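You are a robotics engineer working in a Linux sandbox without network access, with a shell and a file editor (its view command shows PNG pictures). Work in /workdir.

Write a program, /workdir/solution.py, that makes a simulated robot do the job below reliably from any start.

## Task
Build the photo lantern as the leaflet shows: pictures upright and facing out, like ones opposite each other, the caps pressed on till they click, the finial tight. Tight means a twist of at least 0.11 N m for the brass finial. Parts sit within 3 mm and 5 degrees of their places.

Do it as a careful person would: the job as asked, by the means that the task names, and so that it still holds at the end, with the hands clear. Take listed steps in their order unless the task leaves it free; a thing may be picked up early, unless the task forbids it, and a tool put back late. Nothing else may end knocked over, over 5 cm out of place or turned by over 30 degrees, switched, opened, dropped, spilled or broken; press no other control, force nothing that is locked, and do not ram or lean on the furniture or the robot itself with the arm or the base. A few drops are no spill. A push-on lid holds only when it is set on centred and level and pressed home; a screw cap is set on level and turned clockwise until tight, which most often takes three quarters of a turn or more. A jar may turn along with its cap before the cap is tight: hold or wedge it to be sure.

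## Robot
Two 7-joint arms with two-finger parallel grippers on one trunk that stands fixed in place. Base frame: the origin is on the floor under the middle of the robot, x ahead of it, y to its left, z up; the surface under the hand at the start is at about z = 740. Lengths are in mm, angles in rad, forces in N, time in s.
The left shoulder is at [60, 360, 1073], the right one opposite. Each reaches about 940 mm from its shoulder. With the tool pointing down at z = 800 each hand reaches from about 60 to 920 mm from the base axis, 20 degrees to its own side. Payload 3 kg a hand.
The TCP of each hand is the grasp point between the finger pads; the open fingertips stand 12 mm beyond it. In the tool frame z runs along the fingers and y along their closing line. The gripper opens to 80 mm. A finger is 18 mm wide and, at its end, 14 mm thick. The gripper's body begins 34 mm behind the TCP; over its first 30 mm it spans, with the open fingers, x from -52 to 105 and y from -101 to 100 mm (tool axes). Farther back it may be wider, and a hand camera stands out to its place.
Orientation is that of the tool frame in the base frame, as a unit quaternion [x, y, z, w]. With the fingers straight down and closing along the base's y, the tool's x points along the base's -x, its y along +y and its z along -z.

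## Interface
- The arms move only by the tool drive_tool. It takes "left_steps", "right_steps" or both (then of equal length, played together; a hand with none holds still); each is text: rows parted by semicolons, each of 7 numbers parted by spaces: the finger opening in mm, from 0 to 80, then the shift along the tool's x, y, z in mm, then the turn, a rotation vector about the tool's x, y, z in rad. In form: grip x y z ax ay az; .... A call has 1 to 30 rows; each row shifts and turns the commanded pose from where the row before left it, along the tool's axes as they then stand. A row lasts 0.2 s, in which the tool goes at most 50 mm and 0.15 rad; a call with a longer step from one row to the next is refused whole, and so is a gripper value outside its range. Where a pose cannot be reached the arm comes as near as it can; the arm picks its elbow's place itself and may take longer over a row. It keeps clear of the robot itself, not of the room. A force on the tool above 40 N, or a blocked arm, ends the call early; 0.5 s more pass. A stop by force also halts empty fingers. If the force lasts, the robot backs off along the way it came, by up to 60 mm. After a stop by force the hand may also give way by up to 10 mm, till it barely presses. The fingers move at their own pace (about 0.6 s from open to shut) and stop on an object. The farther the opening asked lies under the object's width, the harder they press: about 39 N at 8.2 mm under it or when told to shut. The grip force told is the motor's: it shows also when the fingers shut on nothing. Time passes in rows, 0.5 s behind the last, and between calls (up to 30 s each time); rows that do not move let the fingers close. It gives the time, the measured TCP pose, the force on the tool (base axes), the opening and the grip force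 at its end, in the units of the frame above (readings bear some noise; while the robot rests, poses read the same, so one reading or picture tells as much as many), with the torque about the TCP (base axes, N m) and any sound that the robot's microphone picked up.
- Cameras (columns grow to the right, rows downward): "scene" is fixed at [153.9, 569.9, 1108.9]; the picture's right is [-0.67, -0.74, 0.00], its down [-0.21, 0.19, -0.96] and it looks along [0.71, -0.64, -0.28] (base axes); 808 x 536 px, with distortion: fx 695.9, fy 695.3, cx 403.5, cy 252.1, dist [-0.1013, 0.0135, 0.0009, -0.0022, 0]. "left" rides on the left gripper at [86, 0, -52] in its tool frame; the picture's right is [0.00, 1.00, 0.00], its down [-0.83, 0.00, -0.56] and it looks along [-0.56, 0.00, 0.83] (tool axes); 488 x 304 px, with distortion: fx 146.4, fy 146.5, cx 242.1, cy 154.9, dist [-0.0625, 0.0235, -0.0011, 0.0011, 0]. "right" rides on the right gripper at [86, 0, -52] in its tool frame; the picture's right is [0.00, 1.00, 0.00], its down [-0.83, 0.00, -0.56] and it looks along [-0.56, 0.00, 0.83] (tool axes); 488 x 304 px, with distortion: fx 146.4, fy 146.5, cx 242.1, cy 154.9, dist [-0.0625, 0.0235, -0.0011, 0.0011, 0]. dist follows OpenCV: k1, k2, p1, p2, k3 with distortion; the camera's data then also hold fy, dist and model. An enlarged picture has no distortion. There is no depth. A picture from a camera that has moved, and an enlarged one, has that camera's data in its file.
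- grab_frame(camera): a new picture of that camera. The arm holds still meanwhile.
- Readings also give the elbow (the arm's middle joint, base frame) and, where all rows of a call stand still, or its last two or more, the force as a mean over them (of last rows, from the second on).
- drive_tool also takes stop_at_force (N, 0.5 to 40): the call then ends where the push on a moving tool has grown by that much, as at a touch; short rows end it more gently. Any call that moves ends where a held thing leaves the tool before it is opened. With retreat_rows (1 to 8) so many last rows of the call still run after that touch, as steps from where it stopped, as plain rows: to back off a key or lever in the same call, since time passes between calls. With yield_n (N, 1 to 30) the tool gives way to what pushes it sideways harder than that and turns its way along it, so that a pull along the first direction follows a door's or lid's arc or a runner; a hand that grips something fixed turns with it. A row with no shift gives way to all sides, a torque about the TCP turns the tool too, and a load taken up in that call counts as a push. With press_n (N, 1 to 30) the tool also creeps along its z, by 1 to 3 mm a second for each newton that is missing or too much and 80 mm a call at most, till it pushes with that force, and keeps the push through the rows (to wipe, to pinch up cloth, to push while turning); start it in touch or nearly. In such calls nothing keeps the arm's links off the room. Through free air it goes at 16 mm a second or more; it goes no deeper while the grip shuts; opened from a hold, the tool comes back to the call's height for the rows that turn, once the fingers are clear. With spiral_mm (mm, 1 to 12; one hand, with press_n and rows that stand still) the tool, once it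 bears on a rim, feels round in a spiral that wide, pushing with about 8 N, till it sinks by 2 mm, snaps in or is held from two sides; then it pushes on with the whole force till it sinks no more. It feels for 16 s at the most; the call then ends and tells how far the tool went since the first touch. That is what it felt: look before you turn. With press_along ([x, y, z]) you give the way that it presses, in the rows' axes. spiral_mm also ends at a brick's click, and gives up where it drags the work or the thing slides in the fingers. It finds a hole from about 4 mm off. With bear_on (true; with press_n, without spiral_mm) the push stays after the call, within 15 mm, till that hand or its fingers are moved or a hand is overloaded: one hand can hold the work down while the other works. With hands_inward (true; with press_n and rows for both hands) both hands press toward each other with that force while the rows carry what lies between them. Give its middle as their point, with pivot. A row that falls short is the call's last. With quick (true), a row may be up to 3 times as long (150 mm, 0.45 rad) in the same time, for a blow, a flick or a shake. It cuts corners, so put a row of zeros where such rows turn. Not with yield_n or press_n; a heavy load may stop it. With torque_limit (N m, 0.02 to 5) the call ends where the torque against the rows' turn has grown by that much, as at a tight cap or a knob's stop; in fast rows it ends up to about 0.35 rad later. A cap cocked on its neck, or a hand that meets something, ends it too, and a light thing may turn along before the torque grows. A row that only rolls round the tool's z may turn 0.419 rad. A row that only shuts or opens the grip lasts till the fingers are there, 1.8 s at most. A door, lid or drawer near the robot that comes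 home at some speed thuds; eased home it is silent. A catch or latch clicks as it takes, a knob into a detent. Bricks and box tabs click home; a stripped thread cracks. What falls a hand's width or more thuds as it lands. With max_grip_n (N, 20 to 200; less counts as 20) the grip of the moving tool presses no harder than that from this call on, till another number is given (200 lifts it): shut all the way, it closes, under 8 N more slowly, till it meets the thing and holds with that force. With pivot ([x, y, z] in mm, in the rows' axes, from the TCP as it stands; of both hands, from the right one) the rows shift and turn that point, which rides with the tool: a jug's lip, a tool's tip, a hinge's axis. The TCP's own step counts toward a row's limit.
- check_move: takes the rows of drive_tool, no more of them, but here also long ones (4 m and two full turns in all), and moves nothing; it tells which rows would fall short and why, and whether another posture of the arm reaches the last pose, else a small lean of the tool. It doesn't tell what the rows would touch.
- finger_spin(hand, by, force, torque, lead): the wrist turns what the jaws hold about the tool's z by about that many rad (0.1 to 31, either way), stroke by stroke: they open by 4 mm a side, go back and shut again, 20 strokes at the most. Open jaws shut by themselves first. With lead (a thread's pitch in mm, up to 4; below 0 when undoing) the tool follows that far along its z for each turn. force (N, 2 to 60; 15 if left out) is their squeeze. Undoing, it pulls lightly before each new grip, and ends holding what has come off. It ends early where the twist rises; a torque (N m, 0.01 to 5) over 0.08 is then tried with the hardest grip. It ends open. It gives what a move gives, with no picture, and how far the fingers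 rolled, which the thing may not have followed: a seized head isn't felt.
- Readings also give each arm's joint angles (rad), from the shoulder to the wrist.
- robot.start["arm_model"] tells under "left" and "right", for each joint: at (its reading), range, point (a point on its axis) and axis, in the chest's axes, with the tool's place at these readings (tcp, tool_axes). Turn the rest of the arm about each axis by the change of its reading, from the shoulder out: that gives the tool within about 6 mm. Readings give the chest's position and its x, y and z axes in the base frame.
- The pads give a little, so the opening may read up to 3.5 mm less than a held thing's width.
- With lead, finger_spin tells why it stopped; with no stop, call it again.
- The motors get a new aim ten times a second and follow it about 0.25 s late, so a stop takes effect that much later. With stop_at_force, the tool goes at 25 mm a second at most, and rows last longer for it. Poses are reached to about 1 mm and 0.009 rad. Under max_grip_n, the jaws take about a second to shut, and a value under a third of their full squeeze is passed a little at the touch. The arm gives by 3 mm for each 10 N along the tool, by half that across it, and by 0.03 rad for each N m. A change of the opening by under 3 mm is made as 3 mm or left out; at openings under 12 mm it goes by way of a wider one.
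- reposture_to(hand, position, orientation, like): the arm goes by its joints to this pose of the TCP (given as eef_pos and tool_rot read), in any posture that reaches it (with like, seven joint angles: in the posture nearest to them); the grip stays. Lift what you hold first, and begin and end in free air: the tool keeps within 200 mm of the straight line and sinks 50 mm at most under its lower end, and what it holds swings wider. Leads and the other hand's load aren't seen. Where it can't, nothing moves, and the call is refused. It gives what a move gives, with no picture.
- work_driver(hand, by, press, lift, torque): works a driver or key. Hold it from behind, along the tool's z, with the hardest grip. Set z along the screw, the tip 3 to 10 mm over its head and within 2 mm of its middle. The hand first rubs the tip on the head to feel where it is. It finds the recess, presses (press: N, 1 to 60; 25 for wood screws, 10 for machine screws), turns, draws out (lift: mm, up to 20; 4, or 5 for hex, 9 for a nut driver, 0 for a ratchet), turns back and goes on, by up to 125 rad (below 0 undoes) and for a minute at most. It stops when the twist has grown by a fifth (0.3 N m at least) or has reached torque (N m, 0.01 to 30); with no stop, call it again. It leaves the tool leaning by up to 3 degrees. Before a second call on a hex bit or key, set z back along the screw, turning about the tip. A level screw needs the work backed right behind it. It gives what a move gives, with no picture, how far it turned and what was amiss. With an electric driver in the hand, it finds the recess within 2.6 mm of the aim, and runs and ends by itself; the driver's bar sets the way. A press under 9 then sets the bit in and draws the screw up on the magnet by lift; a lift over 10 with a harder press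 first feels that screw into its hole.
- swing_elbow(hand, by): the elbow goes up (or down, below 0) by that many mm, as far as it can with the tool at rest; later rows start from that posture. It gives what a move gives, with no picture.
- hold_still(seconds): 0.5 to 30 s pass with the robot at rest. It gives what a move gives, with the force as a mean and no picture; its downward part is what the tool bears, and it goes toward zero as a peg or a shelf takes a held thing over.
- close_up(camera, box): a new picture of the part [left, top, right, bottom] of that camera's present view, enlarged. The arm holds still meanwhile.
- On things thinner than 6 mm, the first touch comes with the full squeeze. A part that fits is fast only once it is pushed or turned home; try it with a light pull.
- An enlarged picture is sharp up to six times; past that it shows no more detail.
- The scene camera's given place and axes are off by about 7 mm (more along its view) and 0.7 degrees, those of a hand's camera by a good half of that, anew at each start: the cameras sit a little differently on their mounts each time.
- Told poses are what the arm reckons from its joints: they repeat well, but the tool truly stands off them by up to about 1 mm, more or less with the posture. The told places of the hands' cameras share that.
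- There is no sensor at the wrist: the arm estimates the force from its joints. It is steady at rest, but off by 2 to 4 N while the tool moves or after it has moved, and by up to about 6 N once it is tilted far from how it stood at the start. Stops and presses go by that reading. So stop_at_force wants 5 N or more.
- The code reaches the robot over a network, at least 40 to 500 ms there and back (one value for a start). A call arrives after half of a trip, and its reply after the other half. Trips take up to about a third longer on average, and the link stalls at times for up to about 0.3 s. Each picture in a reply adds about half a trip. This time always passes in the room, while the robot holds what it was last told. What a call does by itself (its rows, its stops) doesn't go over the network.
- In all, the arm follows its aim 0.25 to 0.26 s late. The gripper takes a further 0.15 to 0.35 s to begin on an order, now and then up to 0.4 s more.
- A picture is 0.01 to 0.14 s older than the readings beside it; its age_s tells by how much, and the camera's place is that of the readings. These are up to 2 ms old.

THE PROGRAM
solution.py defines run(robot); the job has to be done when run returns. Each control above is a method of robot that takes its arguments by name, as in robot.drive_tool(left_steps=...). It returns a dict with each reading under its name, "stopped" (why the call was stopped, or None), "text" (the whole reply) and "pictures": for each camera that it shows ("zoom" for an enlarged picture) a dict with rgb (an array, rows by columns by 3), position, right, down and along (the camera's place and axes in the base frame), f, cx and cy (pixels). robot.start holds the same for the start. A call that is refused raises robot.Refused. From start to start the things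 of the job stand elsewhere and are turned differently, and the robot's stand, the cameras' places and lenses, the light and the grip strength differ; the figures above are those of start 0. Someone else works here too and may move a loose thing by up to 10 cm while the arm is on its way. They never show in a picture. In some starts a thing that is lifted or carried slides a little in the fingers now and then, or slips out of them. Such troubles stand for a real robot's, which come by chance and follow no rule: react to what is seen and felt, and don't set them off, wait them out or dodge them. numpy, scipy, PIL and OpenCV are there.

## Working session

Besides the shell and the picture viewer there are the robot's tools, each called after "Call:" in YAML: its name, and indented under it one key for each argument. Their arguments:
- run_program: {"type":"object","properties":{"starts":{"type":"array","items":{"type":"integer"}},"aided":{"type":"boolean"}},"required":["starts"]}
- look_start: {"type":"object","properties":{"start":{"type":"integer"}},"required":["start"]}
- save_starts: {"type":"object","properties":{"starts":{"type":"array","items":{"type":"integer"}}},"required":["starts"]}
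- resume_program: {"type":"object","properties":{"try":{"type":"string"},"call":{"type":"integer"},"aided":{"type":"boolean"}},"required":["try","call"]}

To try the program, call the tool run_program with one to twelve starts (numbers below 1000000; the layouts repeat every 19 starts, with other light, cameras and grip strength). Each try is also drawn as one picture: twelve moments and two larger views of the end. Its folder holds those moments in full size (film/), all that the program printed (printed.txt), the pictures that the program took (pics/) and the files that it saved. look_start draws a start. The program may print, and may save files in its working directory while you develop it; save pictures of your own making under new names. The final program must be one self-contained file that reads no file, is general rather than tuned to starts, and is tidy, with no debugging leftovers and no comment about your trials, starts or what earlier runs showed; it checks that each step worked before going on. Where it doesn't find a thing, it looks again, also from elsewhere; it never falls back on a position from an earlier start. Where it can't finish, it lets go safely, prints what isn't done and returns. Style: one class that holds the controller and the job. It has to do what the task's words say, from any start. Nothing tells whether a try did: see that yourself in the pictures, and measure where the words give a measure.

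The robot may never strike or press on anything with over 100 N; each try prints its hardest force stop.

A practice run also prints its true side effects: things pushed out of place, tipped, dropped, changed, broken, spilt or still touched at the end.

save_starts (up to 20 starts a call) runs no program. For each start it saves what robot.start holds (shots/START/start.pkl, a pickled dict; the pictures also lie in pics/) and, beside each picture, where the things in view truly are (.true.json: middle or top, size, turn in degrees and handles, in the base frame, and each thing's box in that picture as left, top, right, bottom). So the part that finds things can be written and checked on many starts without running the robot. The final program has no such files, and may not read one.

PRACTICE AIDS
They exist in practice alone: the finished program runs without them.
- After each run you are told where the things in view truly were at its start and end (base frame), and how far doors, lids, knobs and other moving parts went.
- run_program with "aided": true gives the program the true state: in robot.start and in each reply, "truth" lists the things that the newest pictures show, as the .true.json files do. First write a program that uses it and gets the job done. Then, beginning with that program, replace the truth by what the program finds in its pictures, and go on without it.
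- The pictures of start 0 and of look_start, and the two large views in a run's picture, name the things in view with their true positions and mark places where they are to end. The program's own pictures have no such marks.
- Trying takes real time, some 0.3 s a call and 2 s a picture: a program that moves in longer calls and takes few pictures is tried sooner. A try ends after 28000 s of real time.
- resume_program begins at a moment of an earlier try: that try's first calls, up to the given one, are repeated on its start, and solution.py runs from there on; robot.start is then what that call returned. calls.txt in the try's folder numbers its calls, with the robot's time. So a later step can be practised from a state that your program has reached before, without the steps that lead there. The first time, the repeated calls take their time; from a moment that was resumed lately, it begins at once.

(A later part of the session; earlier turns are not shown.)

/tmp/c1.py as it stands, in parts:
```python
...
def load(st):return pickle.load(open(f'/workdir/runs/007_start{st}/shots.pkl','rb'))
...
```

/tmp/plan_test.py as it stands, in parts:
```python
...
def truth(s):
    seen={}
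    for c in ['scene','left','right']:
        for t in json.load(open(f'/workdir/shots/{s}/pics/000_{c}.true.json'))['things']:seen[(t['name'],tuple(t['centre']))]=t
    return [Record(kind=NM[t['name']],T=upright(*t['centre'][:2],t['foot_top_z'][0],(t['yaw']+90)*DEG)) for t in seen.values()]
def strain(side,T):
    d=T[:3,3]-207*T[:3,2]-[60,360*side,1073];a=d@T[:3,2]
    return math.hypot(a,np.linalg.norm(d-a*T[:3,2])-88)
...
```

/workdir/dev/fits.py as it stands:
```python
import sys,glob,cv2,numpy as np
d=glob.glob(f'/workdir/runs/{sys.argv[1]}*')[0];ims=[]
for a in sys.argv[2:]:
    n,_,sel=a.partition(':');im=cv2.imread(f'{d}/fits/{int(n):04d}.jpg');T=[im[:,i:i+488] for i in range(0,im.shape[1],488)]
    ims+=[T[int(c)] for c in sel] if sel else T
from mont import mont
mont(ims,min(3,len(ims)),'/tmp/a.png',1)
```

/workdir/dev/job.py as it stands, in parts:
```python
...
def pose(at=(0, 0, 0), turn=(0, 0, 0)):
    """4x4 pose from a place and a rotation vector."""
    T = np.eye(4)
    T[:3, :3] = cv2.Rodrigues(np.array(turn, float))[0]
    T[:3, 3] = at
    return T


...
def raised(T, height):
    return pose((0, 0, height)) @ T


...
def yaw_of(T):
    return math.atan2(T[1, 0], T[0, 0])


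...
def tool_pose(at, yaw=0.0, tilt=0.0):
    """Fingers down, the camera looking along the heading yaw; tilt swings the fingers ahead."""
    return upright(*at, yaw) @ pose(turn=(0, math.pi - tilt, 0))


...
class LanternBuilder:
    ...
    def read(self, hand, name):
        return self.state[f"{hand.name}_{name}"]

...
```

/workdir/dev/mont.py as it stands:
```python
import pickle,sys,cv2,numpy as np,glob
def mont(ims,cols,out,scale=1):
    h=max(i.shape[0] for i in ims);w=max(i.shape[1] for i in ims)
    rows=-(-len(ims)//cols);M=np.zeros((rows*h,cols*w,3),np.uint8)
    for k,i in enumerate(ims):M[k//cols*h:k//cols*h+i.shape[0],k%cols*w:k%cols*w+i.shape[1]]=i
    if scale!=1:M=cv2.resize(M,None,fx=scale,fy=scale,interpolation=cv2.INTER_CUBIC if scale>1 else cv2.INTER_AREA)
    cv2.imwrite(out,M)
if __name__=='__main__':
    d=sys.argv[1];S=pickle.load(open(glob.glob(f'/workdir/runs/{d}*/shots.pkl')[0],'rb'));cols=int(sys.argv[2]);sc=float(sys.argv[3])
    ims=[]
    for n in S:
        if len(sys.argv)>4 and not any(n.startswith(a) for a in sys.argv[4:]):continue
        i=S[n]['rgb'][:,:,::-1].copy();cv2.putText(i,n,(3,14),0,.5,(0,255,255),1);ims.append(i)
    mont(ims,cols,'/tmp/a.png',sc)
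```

Call:
resume_program:
  try: "019_start0"
  call: 552
  aided: true

```text
start 0: the program ran to its end; ended at 878 s after 15 calls; force stops 0; side effects: none; picture: runs/022_start0/film.png
truly, at the start (base frame, mm): lantern base middle [760.0, 23.0, 804.0], turned -94.0 degrees; battery tea light middle [678.0, 147.0, 760.0], turned -170.0 degrees; diffuser tube middle [638.0, 288.0, 775.0], turned -160.0 degrees; top frame middle [718.0, -317.0, 752.0], turned -74.0 degrees; lantern roof middle [755.0, -146.0, 766.0], turned -112.0 degrees; corner post middle [868.0, -92.0, 798.0], turned -87.0 degrees; dog picture pane middle [747.0, 311.0, 791.0], turned -89.0 degrees; corner post middle [871.0, -148.0, 798.0], turned -87.0 degrees; hills picture pane middle [749.0, 199.0, 791.0], turned -89.0 degrees; corner post middle [873.0, -204.0, 798.0], turned -87.0 degrees; dog picture pane middle [839.0, 200.0, 791.0], turned -89.0 degrees; corner post middle [876.0, -260.0, 798.0], turned -87.0 degrees; hills picture pane middle [837.0, 312.0, 791.0], turned -89.0 degrees; push cap middle [650.0, 65.0, 747.0], turned 170.0 degrees; push cap middle [603.0, 85.0, 747.0], turned 170.0 degrees; push cap middle [641.0, -40.0, 747.0], turned 147.0 degrees
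truly, at the end (base frame, mm): lantern base middle [760.0, 23.0, 804.0], turned -94.0 degrees; top frame middle [760.0, 23.0, 855.0], turned -95.0 degrees; lantern roof middle [760.0, 23.0, 878.0], turned -97.0 degrees; corner post middle [809.0, 64.0, 805.0], turned -96.0 degrees; corner post middle [802.0, -26.0, 805.0], turned -3.0 degrees; hills picture pane middle [763.0, 68.0, 807.0], turned 176.0 degrees; corner post middle [711.0, -19.0, 805.0], turned -5.0 degrees; dog picture pane middle [715.0, 26.0, 807.0], turned -94.0 degrees; corner post middle [718.0, 71.0, 805.0], turned -93.0 degrees; hills picture pane middle [758.0, -23.0, 807.0], turned -5.0 degrees; push cap middle [808.0, 64.0, 868.0], turned -154.0 degrees; push cap middle [718.0, 71.0, 867.0], turned -179.0 degrees; push cap middle [801.0, -26.0, 867.0], turned 64.0 degrees; push cap middle [712.0, -19.0, 867.0], turned -168.0 degrees; brass finial middle [760.0, 23.0, 910.0], turned -148.0 degrees; peg board middle [872.0, -176.0, 754.0], turned -87.0 degrees
705.6 913.7 38.1 0.05 -3.527 fingers rolled: 17.977|strokes: 7 n base [] n roof [] finial []
768.3 909.9 38.1 0.04 -3.365 fingers rolled: 15.533|strokes: 6 n base [] n roof [] finial []
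805.5 909.8 37.8 0.04 -0.567 fingers rolled: 4.032|strokes: 4|stopped: the twist at the wrist rose to  n base [] n roof [] finial []
818.6 909.8 37.2 0.1 -0.747 fingers rolled: 0.035|strokes: 2|stopped: the twist at the wrist rose to  n base [] n roof [] finial []
834.4 909.5 38.1 0.11 -1.745 fingers rolled: 0.698|strokes: 2|stopped: the twist at the wrist rose to  n base [] n roof [] finial []
846.8 909.5 37.0 0.01 -1.892 fingers rolled: 0.035|strokes: 2|stopped: the twist at the wrist rose to  n base [] n roof [] finial []
859.8 909.4 38.1 0.06 -2.302 fingers rolled: 0.192|strokes: 2|stopped: the twist at the wrist rose to  n base [] n roof [] finial []
877.9 909.1 37.8 0.2 -3.183 fingers rolled: 3.002|strokes: 2 n base [] n roof [] finial []
```

```bash
cd /workdir/runs/019_start2 && grep -v "^    aim" log.txt | awk '/==== cap/{c++} c>=2' | cut -c1-280 | head -16; n=$(ls fits | tail -1 | sed 's/^0*//;s/.jpg//'); cd /workdir/dev; python3 fits.py 019_start2 $n:0234 $((n-2)) $((n-3))
```

```text
==== cap call 439 real 576
PLAN cap left cost 5.9 from [673.07 140.16 740.01] seat [ 45.  45. 120.] tilt 5 spot [ 0.    0.   15.24] yaw -60>-75 stretch 562 640 lean 0 (9.6s)
#440 t503.9 r travel<park<take n15  p[469.5,-329.5,1120.1] F[1.0,1.2,-0.2] Mz0.13 w24.7/0.1 q2.40,0.16  
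#441 t507.1 l travel<take n13  p[672.3,139.7,903.2] F[1.4,-0.6,1.0] Mz0.03 w29.2/0.0 q1.84,-0.32  
  fit88 locate<follow 0.88 l0.88/41 thing=[ 2.64 -0.24  0.02 -0.   -0.    0.  ]
#443 t509.2 l take n7  p[675.3,139.9,777.0] F[-0.7,-0.8,0.5] Mz0.13 w29.2/0.1 q1.78,-0.24  
  fit89 locate<follow 0.96 l0.88/43 l1.00/93 thing=[-0.07 -0.    0.73 -0.   -0.    0.  ]
#445 t510.8 l take n1 {'stop_at_force': 9} p[676.0,140.1,755.0] F[1.6,-1.5,0.1] Mz0.1 w29.2/0.1 q1.75,-0.22  
#446 t512.2 l set_grip<take n2  p[676.0,140.0,755.0] F[1.8,-1.3,0.2] Mz0.08 w13.9/40.5 q1.75,-0.22  
#447 t514.0 l take n6  p[675.8,140.4,775.1] F[0.0,-2.1,1.1] Mz0.04 w13.9/39.7 q1.77,-0.23  
#448 t516.2 l travel<line_up n8  p[746.5,85.6,907.1] F[0.5,-0.6,0.9] Mz0.06 w13.9/40.0 q1.37,-0.61  
  fit90 watch_load<line_up 0.77 l0.19/47 l0.38/21 l0.12/32 s0.75/36 s1.00/11 l0.00/0 l0.86/35 l1.00/21 l0.88/139 l0.94/16 l0.81/96 s0.79/19 s0.84/225 s0.88/33 s0.77/265 base=[ 0.36 -1.15  0.65  0.33  0.21 -0.35] load=[-0.21  0.08 -0.52  0.33 -1.48 -0.03] scene=[ 0.05 -0.76  0.03 
  fit91 watch_load<line_up 0.77 l0.23/47 l0.08/13 l0.13/31 s0.71/35 s1.00/10 l0.00/0 l0.86/35 l1.00/21 l0.88/139 l0.94/16 l0.81/96 s0.89/19 s0.84/225 s0.91/33 s0.77/265 base=[ 0.36 -1.15  0.67  0.34  0.22 -0.37] load=[ -0.12   0.06  -0.6    2.61 -11.06  -0.23] scene=[ 0.04 -0.7  
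Traceback (most recent call last):
  File "/workdir/dev/wrap.py", line 70, in run
    else:b.build()
```

View /tmp/a.png

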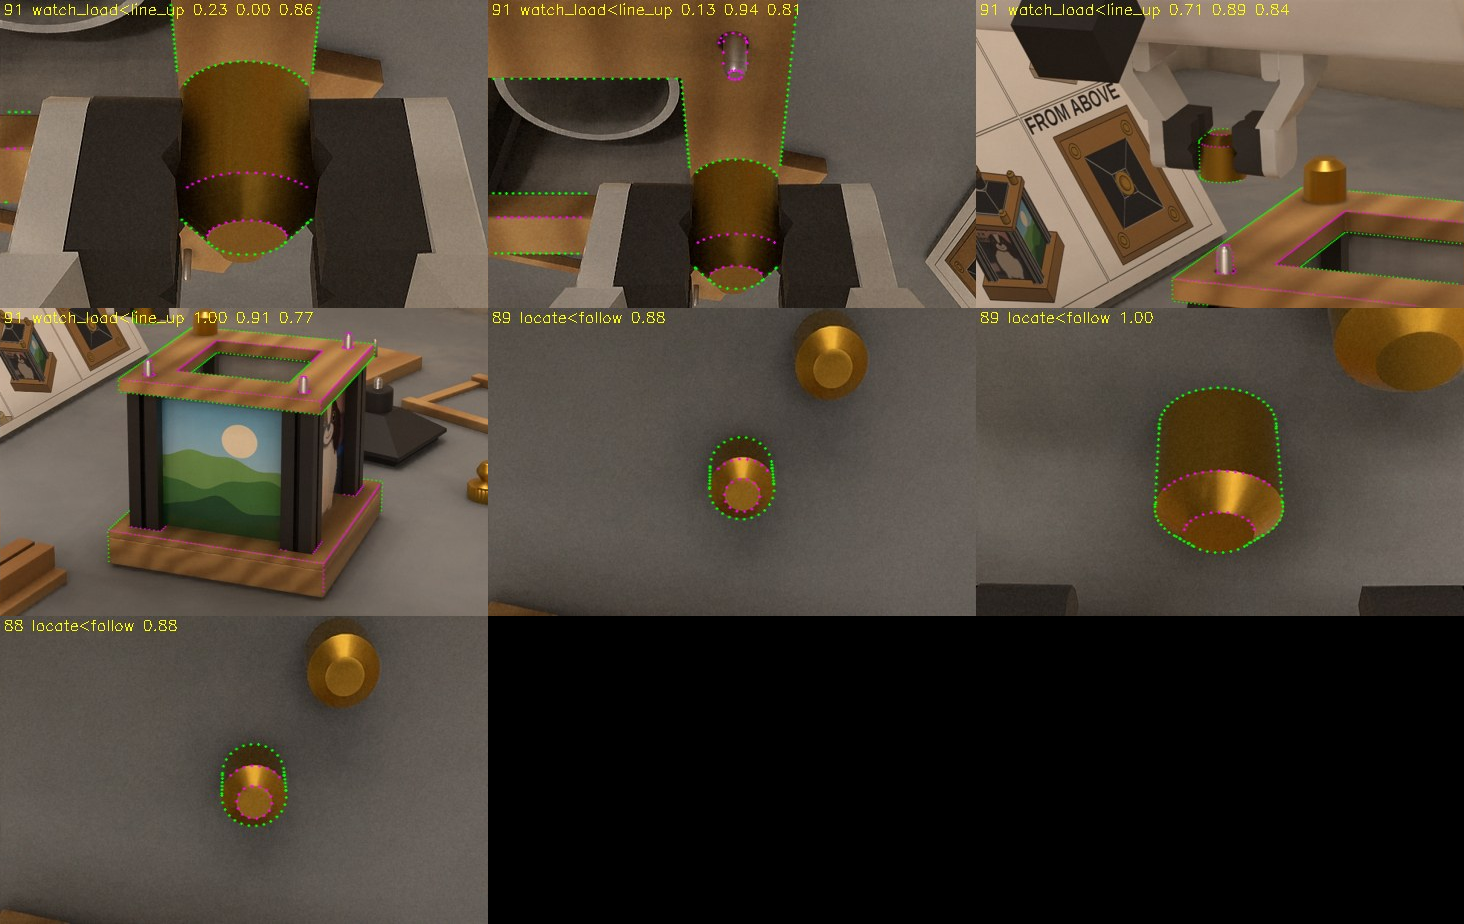

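```bash
cd /workdir/dev && ls ../runs/017_start0/film && python3 - <<'E'
import cv2,glob
from mont import mont
a=sorted(glob.glob('../runs/012_start0/film/*.png'));b=sorted(glob.glob('../runs/017_start0/film/*.png'))
ims=[]
for f in [a[7],a[8],a[10]]+b[-6:]:
    im=cv2.imread(f);h,w=im.shape[:2];im=cv2.resize(im[int(h*.1):int(h*.95),int(w*.05):int(w*.7)],(480,416));cv2.putText(im,f[8:11]+f[-12:],(3,14),0,.5,(0,255,255),1);ims.append(im)
mont(ims,3,'/tmp/a.png',1)
E
```

```text
00_0s.png
01_24s.png
02_50s.png
03_70s.png
04_88s.png
05_113s.png
06_136s.png
07_173s.png
08_206s.png
09_246s.png
10_314s.png
11_350s.png
```

View /tmp/a.png

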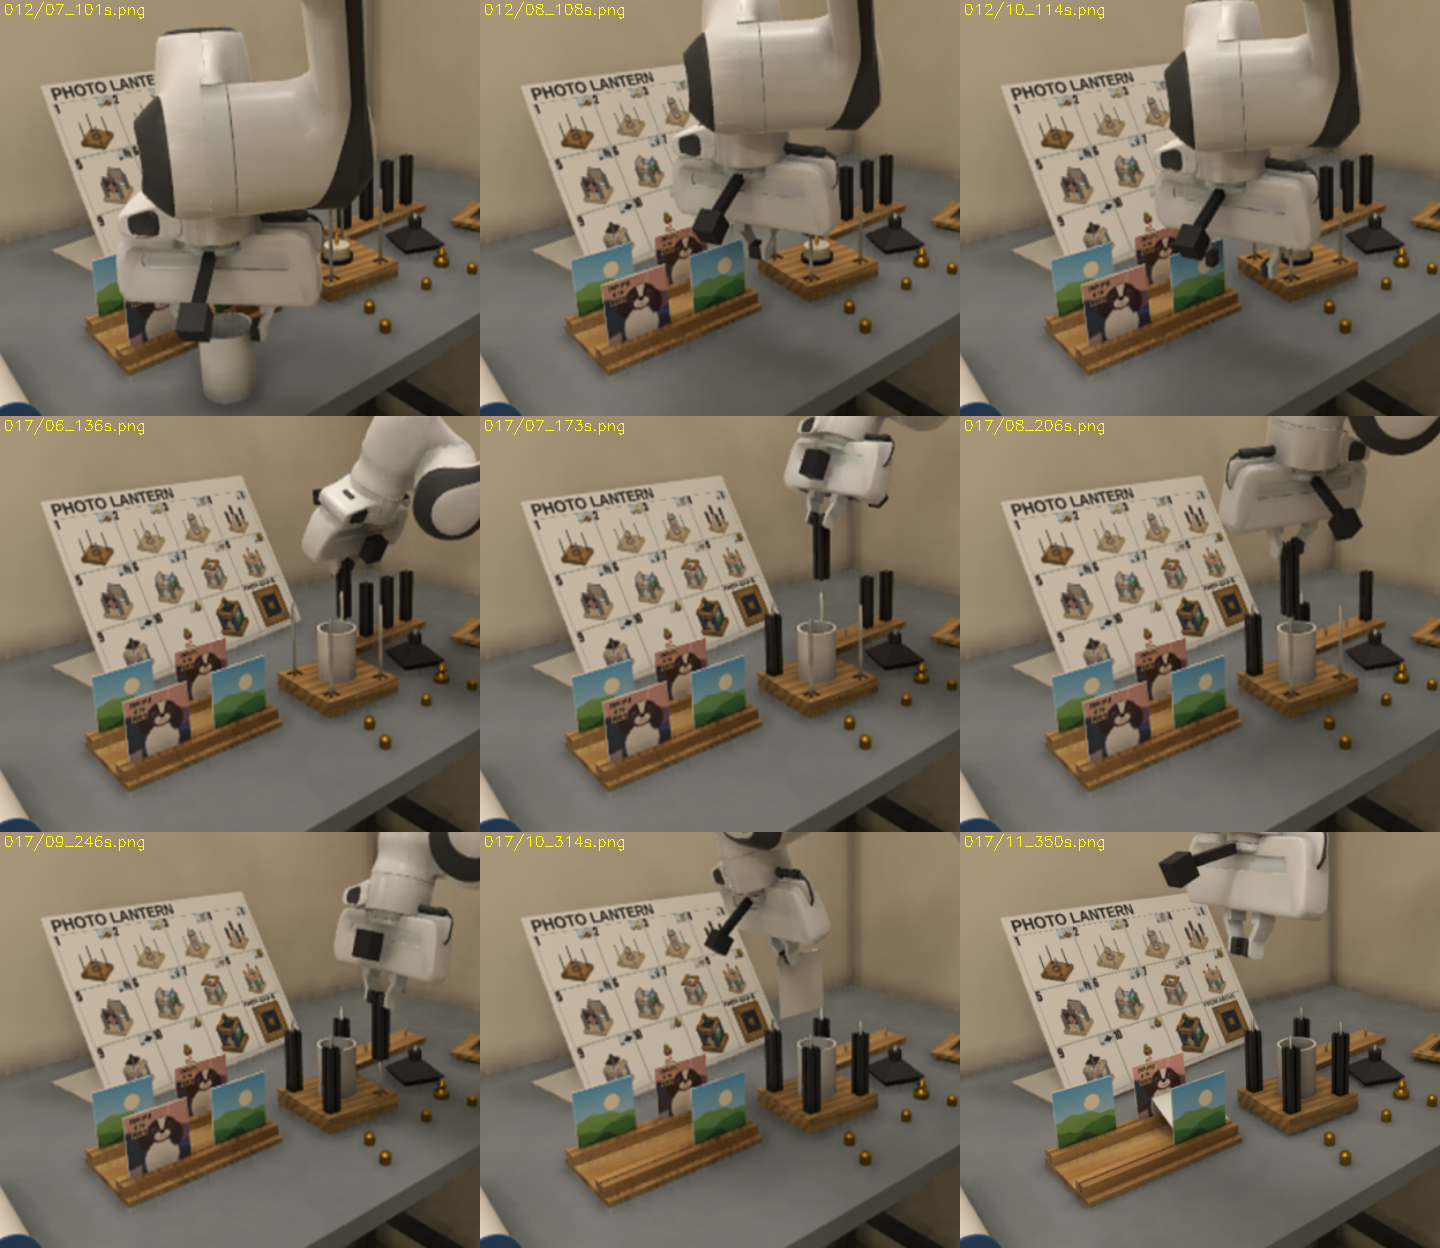

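```bash
cd /workdir && cat /tmp/plan_test.py | head -40; python3 - <<'E'
import json,glob
seen={}
for f in sorted(glob.glob('/workdir/shots/*/pics/*.true.json'))+sorted(glob.glob('/workdir/shots/*/*.true.json')):
    d=json.load(open(f));d=d if isinstance(d,list) else d.get('things',d)
    for t in d:
        if t['name'] not in seen:seen[t['name']]=1;print({k:v for k,v in t.items() if k!='box'})
E
```

```text
import sys,json,time;sys.path.insert(0,'/workdir/dev')
exec(open('/workdir/dev/off.py').read())
NM={'lantern base':'base','battery tea light':'light','diffuser tube':'tube','top frame':'frame','lantern roof':'roof','corner post':'post','dog picture pane':'dog','hills picture pane':'hills','push cap':'cap'}
def truth(s):
    seen={}
    for c in ['scene','left','right']:
        for t in json.load(open(f'/workdir/shots/{s}/pics/000_{c}.true.json'))['things']:seen[(t['name'],tuple(t['centre']))]=t
    return [Record(kind=NM[t['name']],T=upright(*t['centre'][:2],t['foot_top_z'][0],(t['yaw']+90)*DEG)) for t in seen.values()]
def strain(side,T):
    d=T[:3,3]-207*T[:3,2]-[60,360*side,1073];a=d@T[:3,2]
    return math.hypot(a,np.linalg.norm(d-a*T[:3,2])-88)
if __name__=='__main__':
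  for s in range(19):
    th=truth(s);B=[t for t in th if t.kind=='base'][0].T;out=[]
    for t in th:
        if t.kind in('dog','hills'):
            best=[]
            for tilt in range(0,46,5):
                m=min(max(strain(1,raised(t.T,h)@tool_pose((0,y,84),90*DEG,k*tilt*DEG)) for h in(0,25)) for k in(1,-1) for y in(-20,0,20))
                if m<708:best=tilt;break
            else:best=f'X{m:.0f}'
            out.append(f'{t.kind}{t.T[0,3]:.0f},{t.T[1,3]:.0f}:{best}')
    print(s,f'{B[0,3]:.0f} {B[1,3]:.0f} {yaw_of(B)/DEG:.0f}',len(th),' '.join(out), 'fin',[round(strain(k,B@tool_pose((0,0,180)))) for k in(1,-1)])
{'name': 'lantern base', 'centre': [760.0, 23.0, 804.0], 'size': [128.0, 128.0, 128.0], 'yaw': -94.0, 'tilt': 0, 'foot_top_z': [740.0, 868.0]}
{'name': 'battery tea light', 'centre': [678.0, 147.0, 760.0], 'size': [38.0, 38.0, 39.0], 'yaw': -170.0, 'tilt': 0, 'foot_top_z': [740.0, 779.0]}
{'name': 'diffuser tube', 'centre': [638.0, 288.0, 775.0], 'size': [56.0, 56.0, 70.0], 'yaw': -160.0, 'tilt': 0, 'foot_top_z': [740.0, 810.0]}
{'name': 'top frame', 'centre': [718.0, -317.0, 752.0], 'size': [116.0, 116.0, 8.0], 'yaw': -74.0, 'tilt': 0, 'foot_top_z': [748.0, 756.0]}
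{'name': 'lantern roof', 'centre': [755.0, -146.0, 766.0], 'size': [73.0, 73.0, 53.0], 'yaw': -112.0, 'tilt': 0, 'foot_top_z': [740.0, 793.0]}
{'name': 'corner post', 'centre': [868.0, -92.0, 798.0], 'size': [18.0, 18.0, 92.0], 'yaw': -87.0, 'tilt': 0, 'foot_top_z': [752.0, 844.0]}
{'name': 'dog picture pane', 'centre': [747.0, 311.0, 791.0], 'size': [79.0, 2.0, 86.0], 'yaw': -89.0, 'tilt': 2, 'foot_top_z': [748.0, 834.0]}
{'name': 'hills picture pane', 'centre': [749.0, 199.0, 791.0], 'size': [79.0, 2.0, 86.0], 'yaw': -89.0, 'tilt': 2, 'foot_top_z': [748.0, 834.0]}
{'name': 'push cap', 'centre': [650.0, 65.0, 747.0], 'size': [15.0, 15.0, 15.0], 'yaw': 170.0, 'tilt': 0, 'foot_top_z': [740.0, 755.0]}
```

```bash
cd /workdir/dev && cat > /tmp/q1.py <<'E'
exec(open('/tmp/plan_test.py').read().split("if __name__")[0])
for s in range(19):
    th=truth(s);B=[t for t in th if t.kind=='base'][0].T
    P=[t for t in th if t.kind in('dog','hills')];need=[]
    for t in P:
        for d in range(0,100,2):
            T=pose((-d,0,0))@t.T
            m=min(max(strain(1,raised(T,h)@tool_pose((0,y,84),90*DEG,k*DEG)) for h in(0,25)) for k in range(-40,41,5) for y in(-18,0,18))
            if m<710:break
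        need.append(d)
    front=min(t.T[0,3] for t in P);c=np.mean([t.T[:2,3] for t in P],0)
    near=[(t.kind,*np.round(t.T[:2,3]).astype(int).tolist()) for t in th if t.kind=='cap' and t.T[1,3]>c[1]-135]
    print(s,f'base {B[0,3]:.0f} {B[1,3]:.0f} {yaw_of(B)/DEG:.0f} rack {c[0]:.0f} {c[1]:.0f} {yaw_of(P[0].T)/DEG:.0f} need',max(need),'fin',round(min(strain(k,B@tool_pose((0,0,185))) for k in(1,-1))),near)
E
python3 /tmp/q1.py; python3 - <<'E'
import cv2,sys
sys.path.insert(0,'/workdir/dev')
from mont import mont
a=cv2.imread('/workdir/runs/019_start0/film/11_720s.png');h,w=a.shape[:2]
b=cv2.imread('/workdir/shots/15/pics/000_scene.png')
mont([cv2.resize(a[int(h*.45):int(h*.9),int(w*.1):int(w*.85)],(1000,400),interpolation=cv2.INTER_CUBIC),cv2.resize(b[240:480,80:680],(1000,400),interpolation=cv2.INTER_CUBIC)],1,'/tmp/a.png',1)
E
```

```text
0 base 760 23 -4 rack 793 256 1 need 0 fin 691 []
1 base 719 31 -1 rack 798 290 2 need 0 fin 651 []
2 base 714 31 15 rack 814 253 6 need 0 fin 647 [('cap', 678, 174), ('cap', 676, 141)]
3 base 714 22 -13 rack 828 248 21 need 0 fin 651 []
4 base 763 20 31 rack 824 254 1 need 14 fin 695 []
5 base 730 14 24 rack 799 263 -7 need 0 fin 669 []
6 base 707 35 -7 rack 788 253 1 need 0 fin 639 []
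7 base 757 31 -19 rack 804 279 10 need 0 fin 685 []
8 base 753 25 29 rack 793 250 1 need 0 fin 684 [('cap', 615, 116)]
9 base 714 14 15 rack 805 282 -3 need 0 fin 655 []
10 base 710 24 15 rack 784 254 0 need 0 fin 646 []
11 base 720 22 -18 rack 807 238 -2 need 2 fin 656 []
12 base 762 5 16 rack 785 241 8 need 0 fin 701 []
13 base 708 31 -2 rack 790 246 2 need 0 fin 641 [('cap', 670, 194)]
14 base 737 7 2 rack 772 204 0 need 0 fin 678 [('cap', 626, 82)]
15 base 766 2 4 rack 848 202 -7 need 52 fin 706 [('cap', 701, 107), ('cap', 651, 82)]
16 base 759 -2 -4 rack 818 239 -29 need 0 fin 700 []
17 base 709 45 -6 rack 836 261 10 need 14 fin 636 [('cap', 723, 149)]
18 base 731 38 3 rack 792 262 -13 need 0 fin 659 []
```

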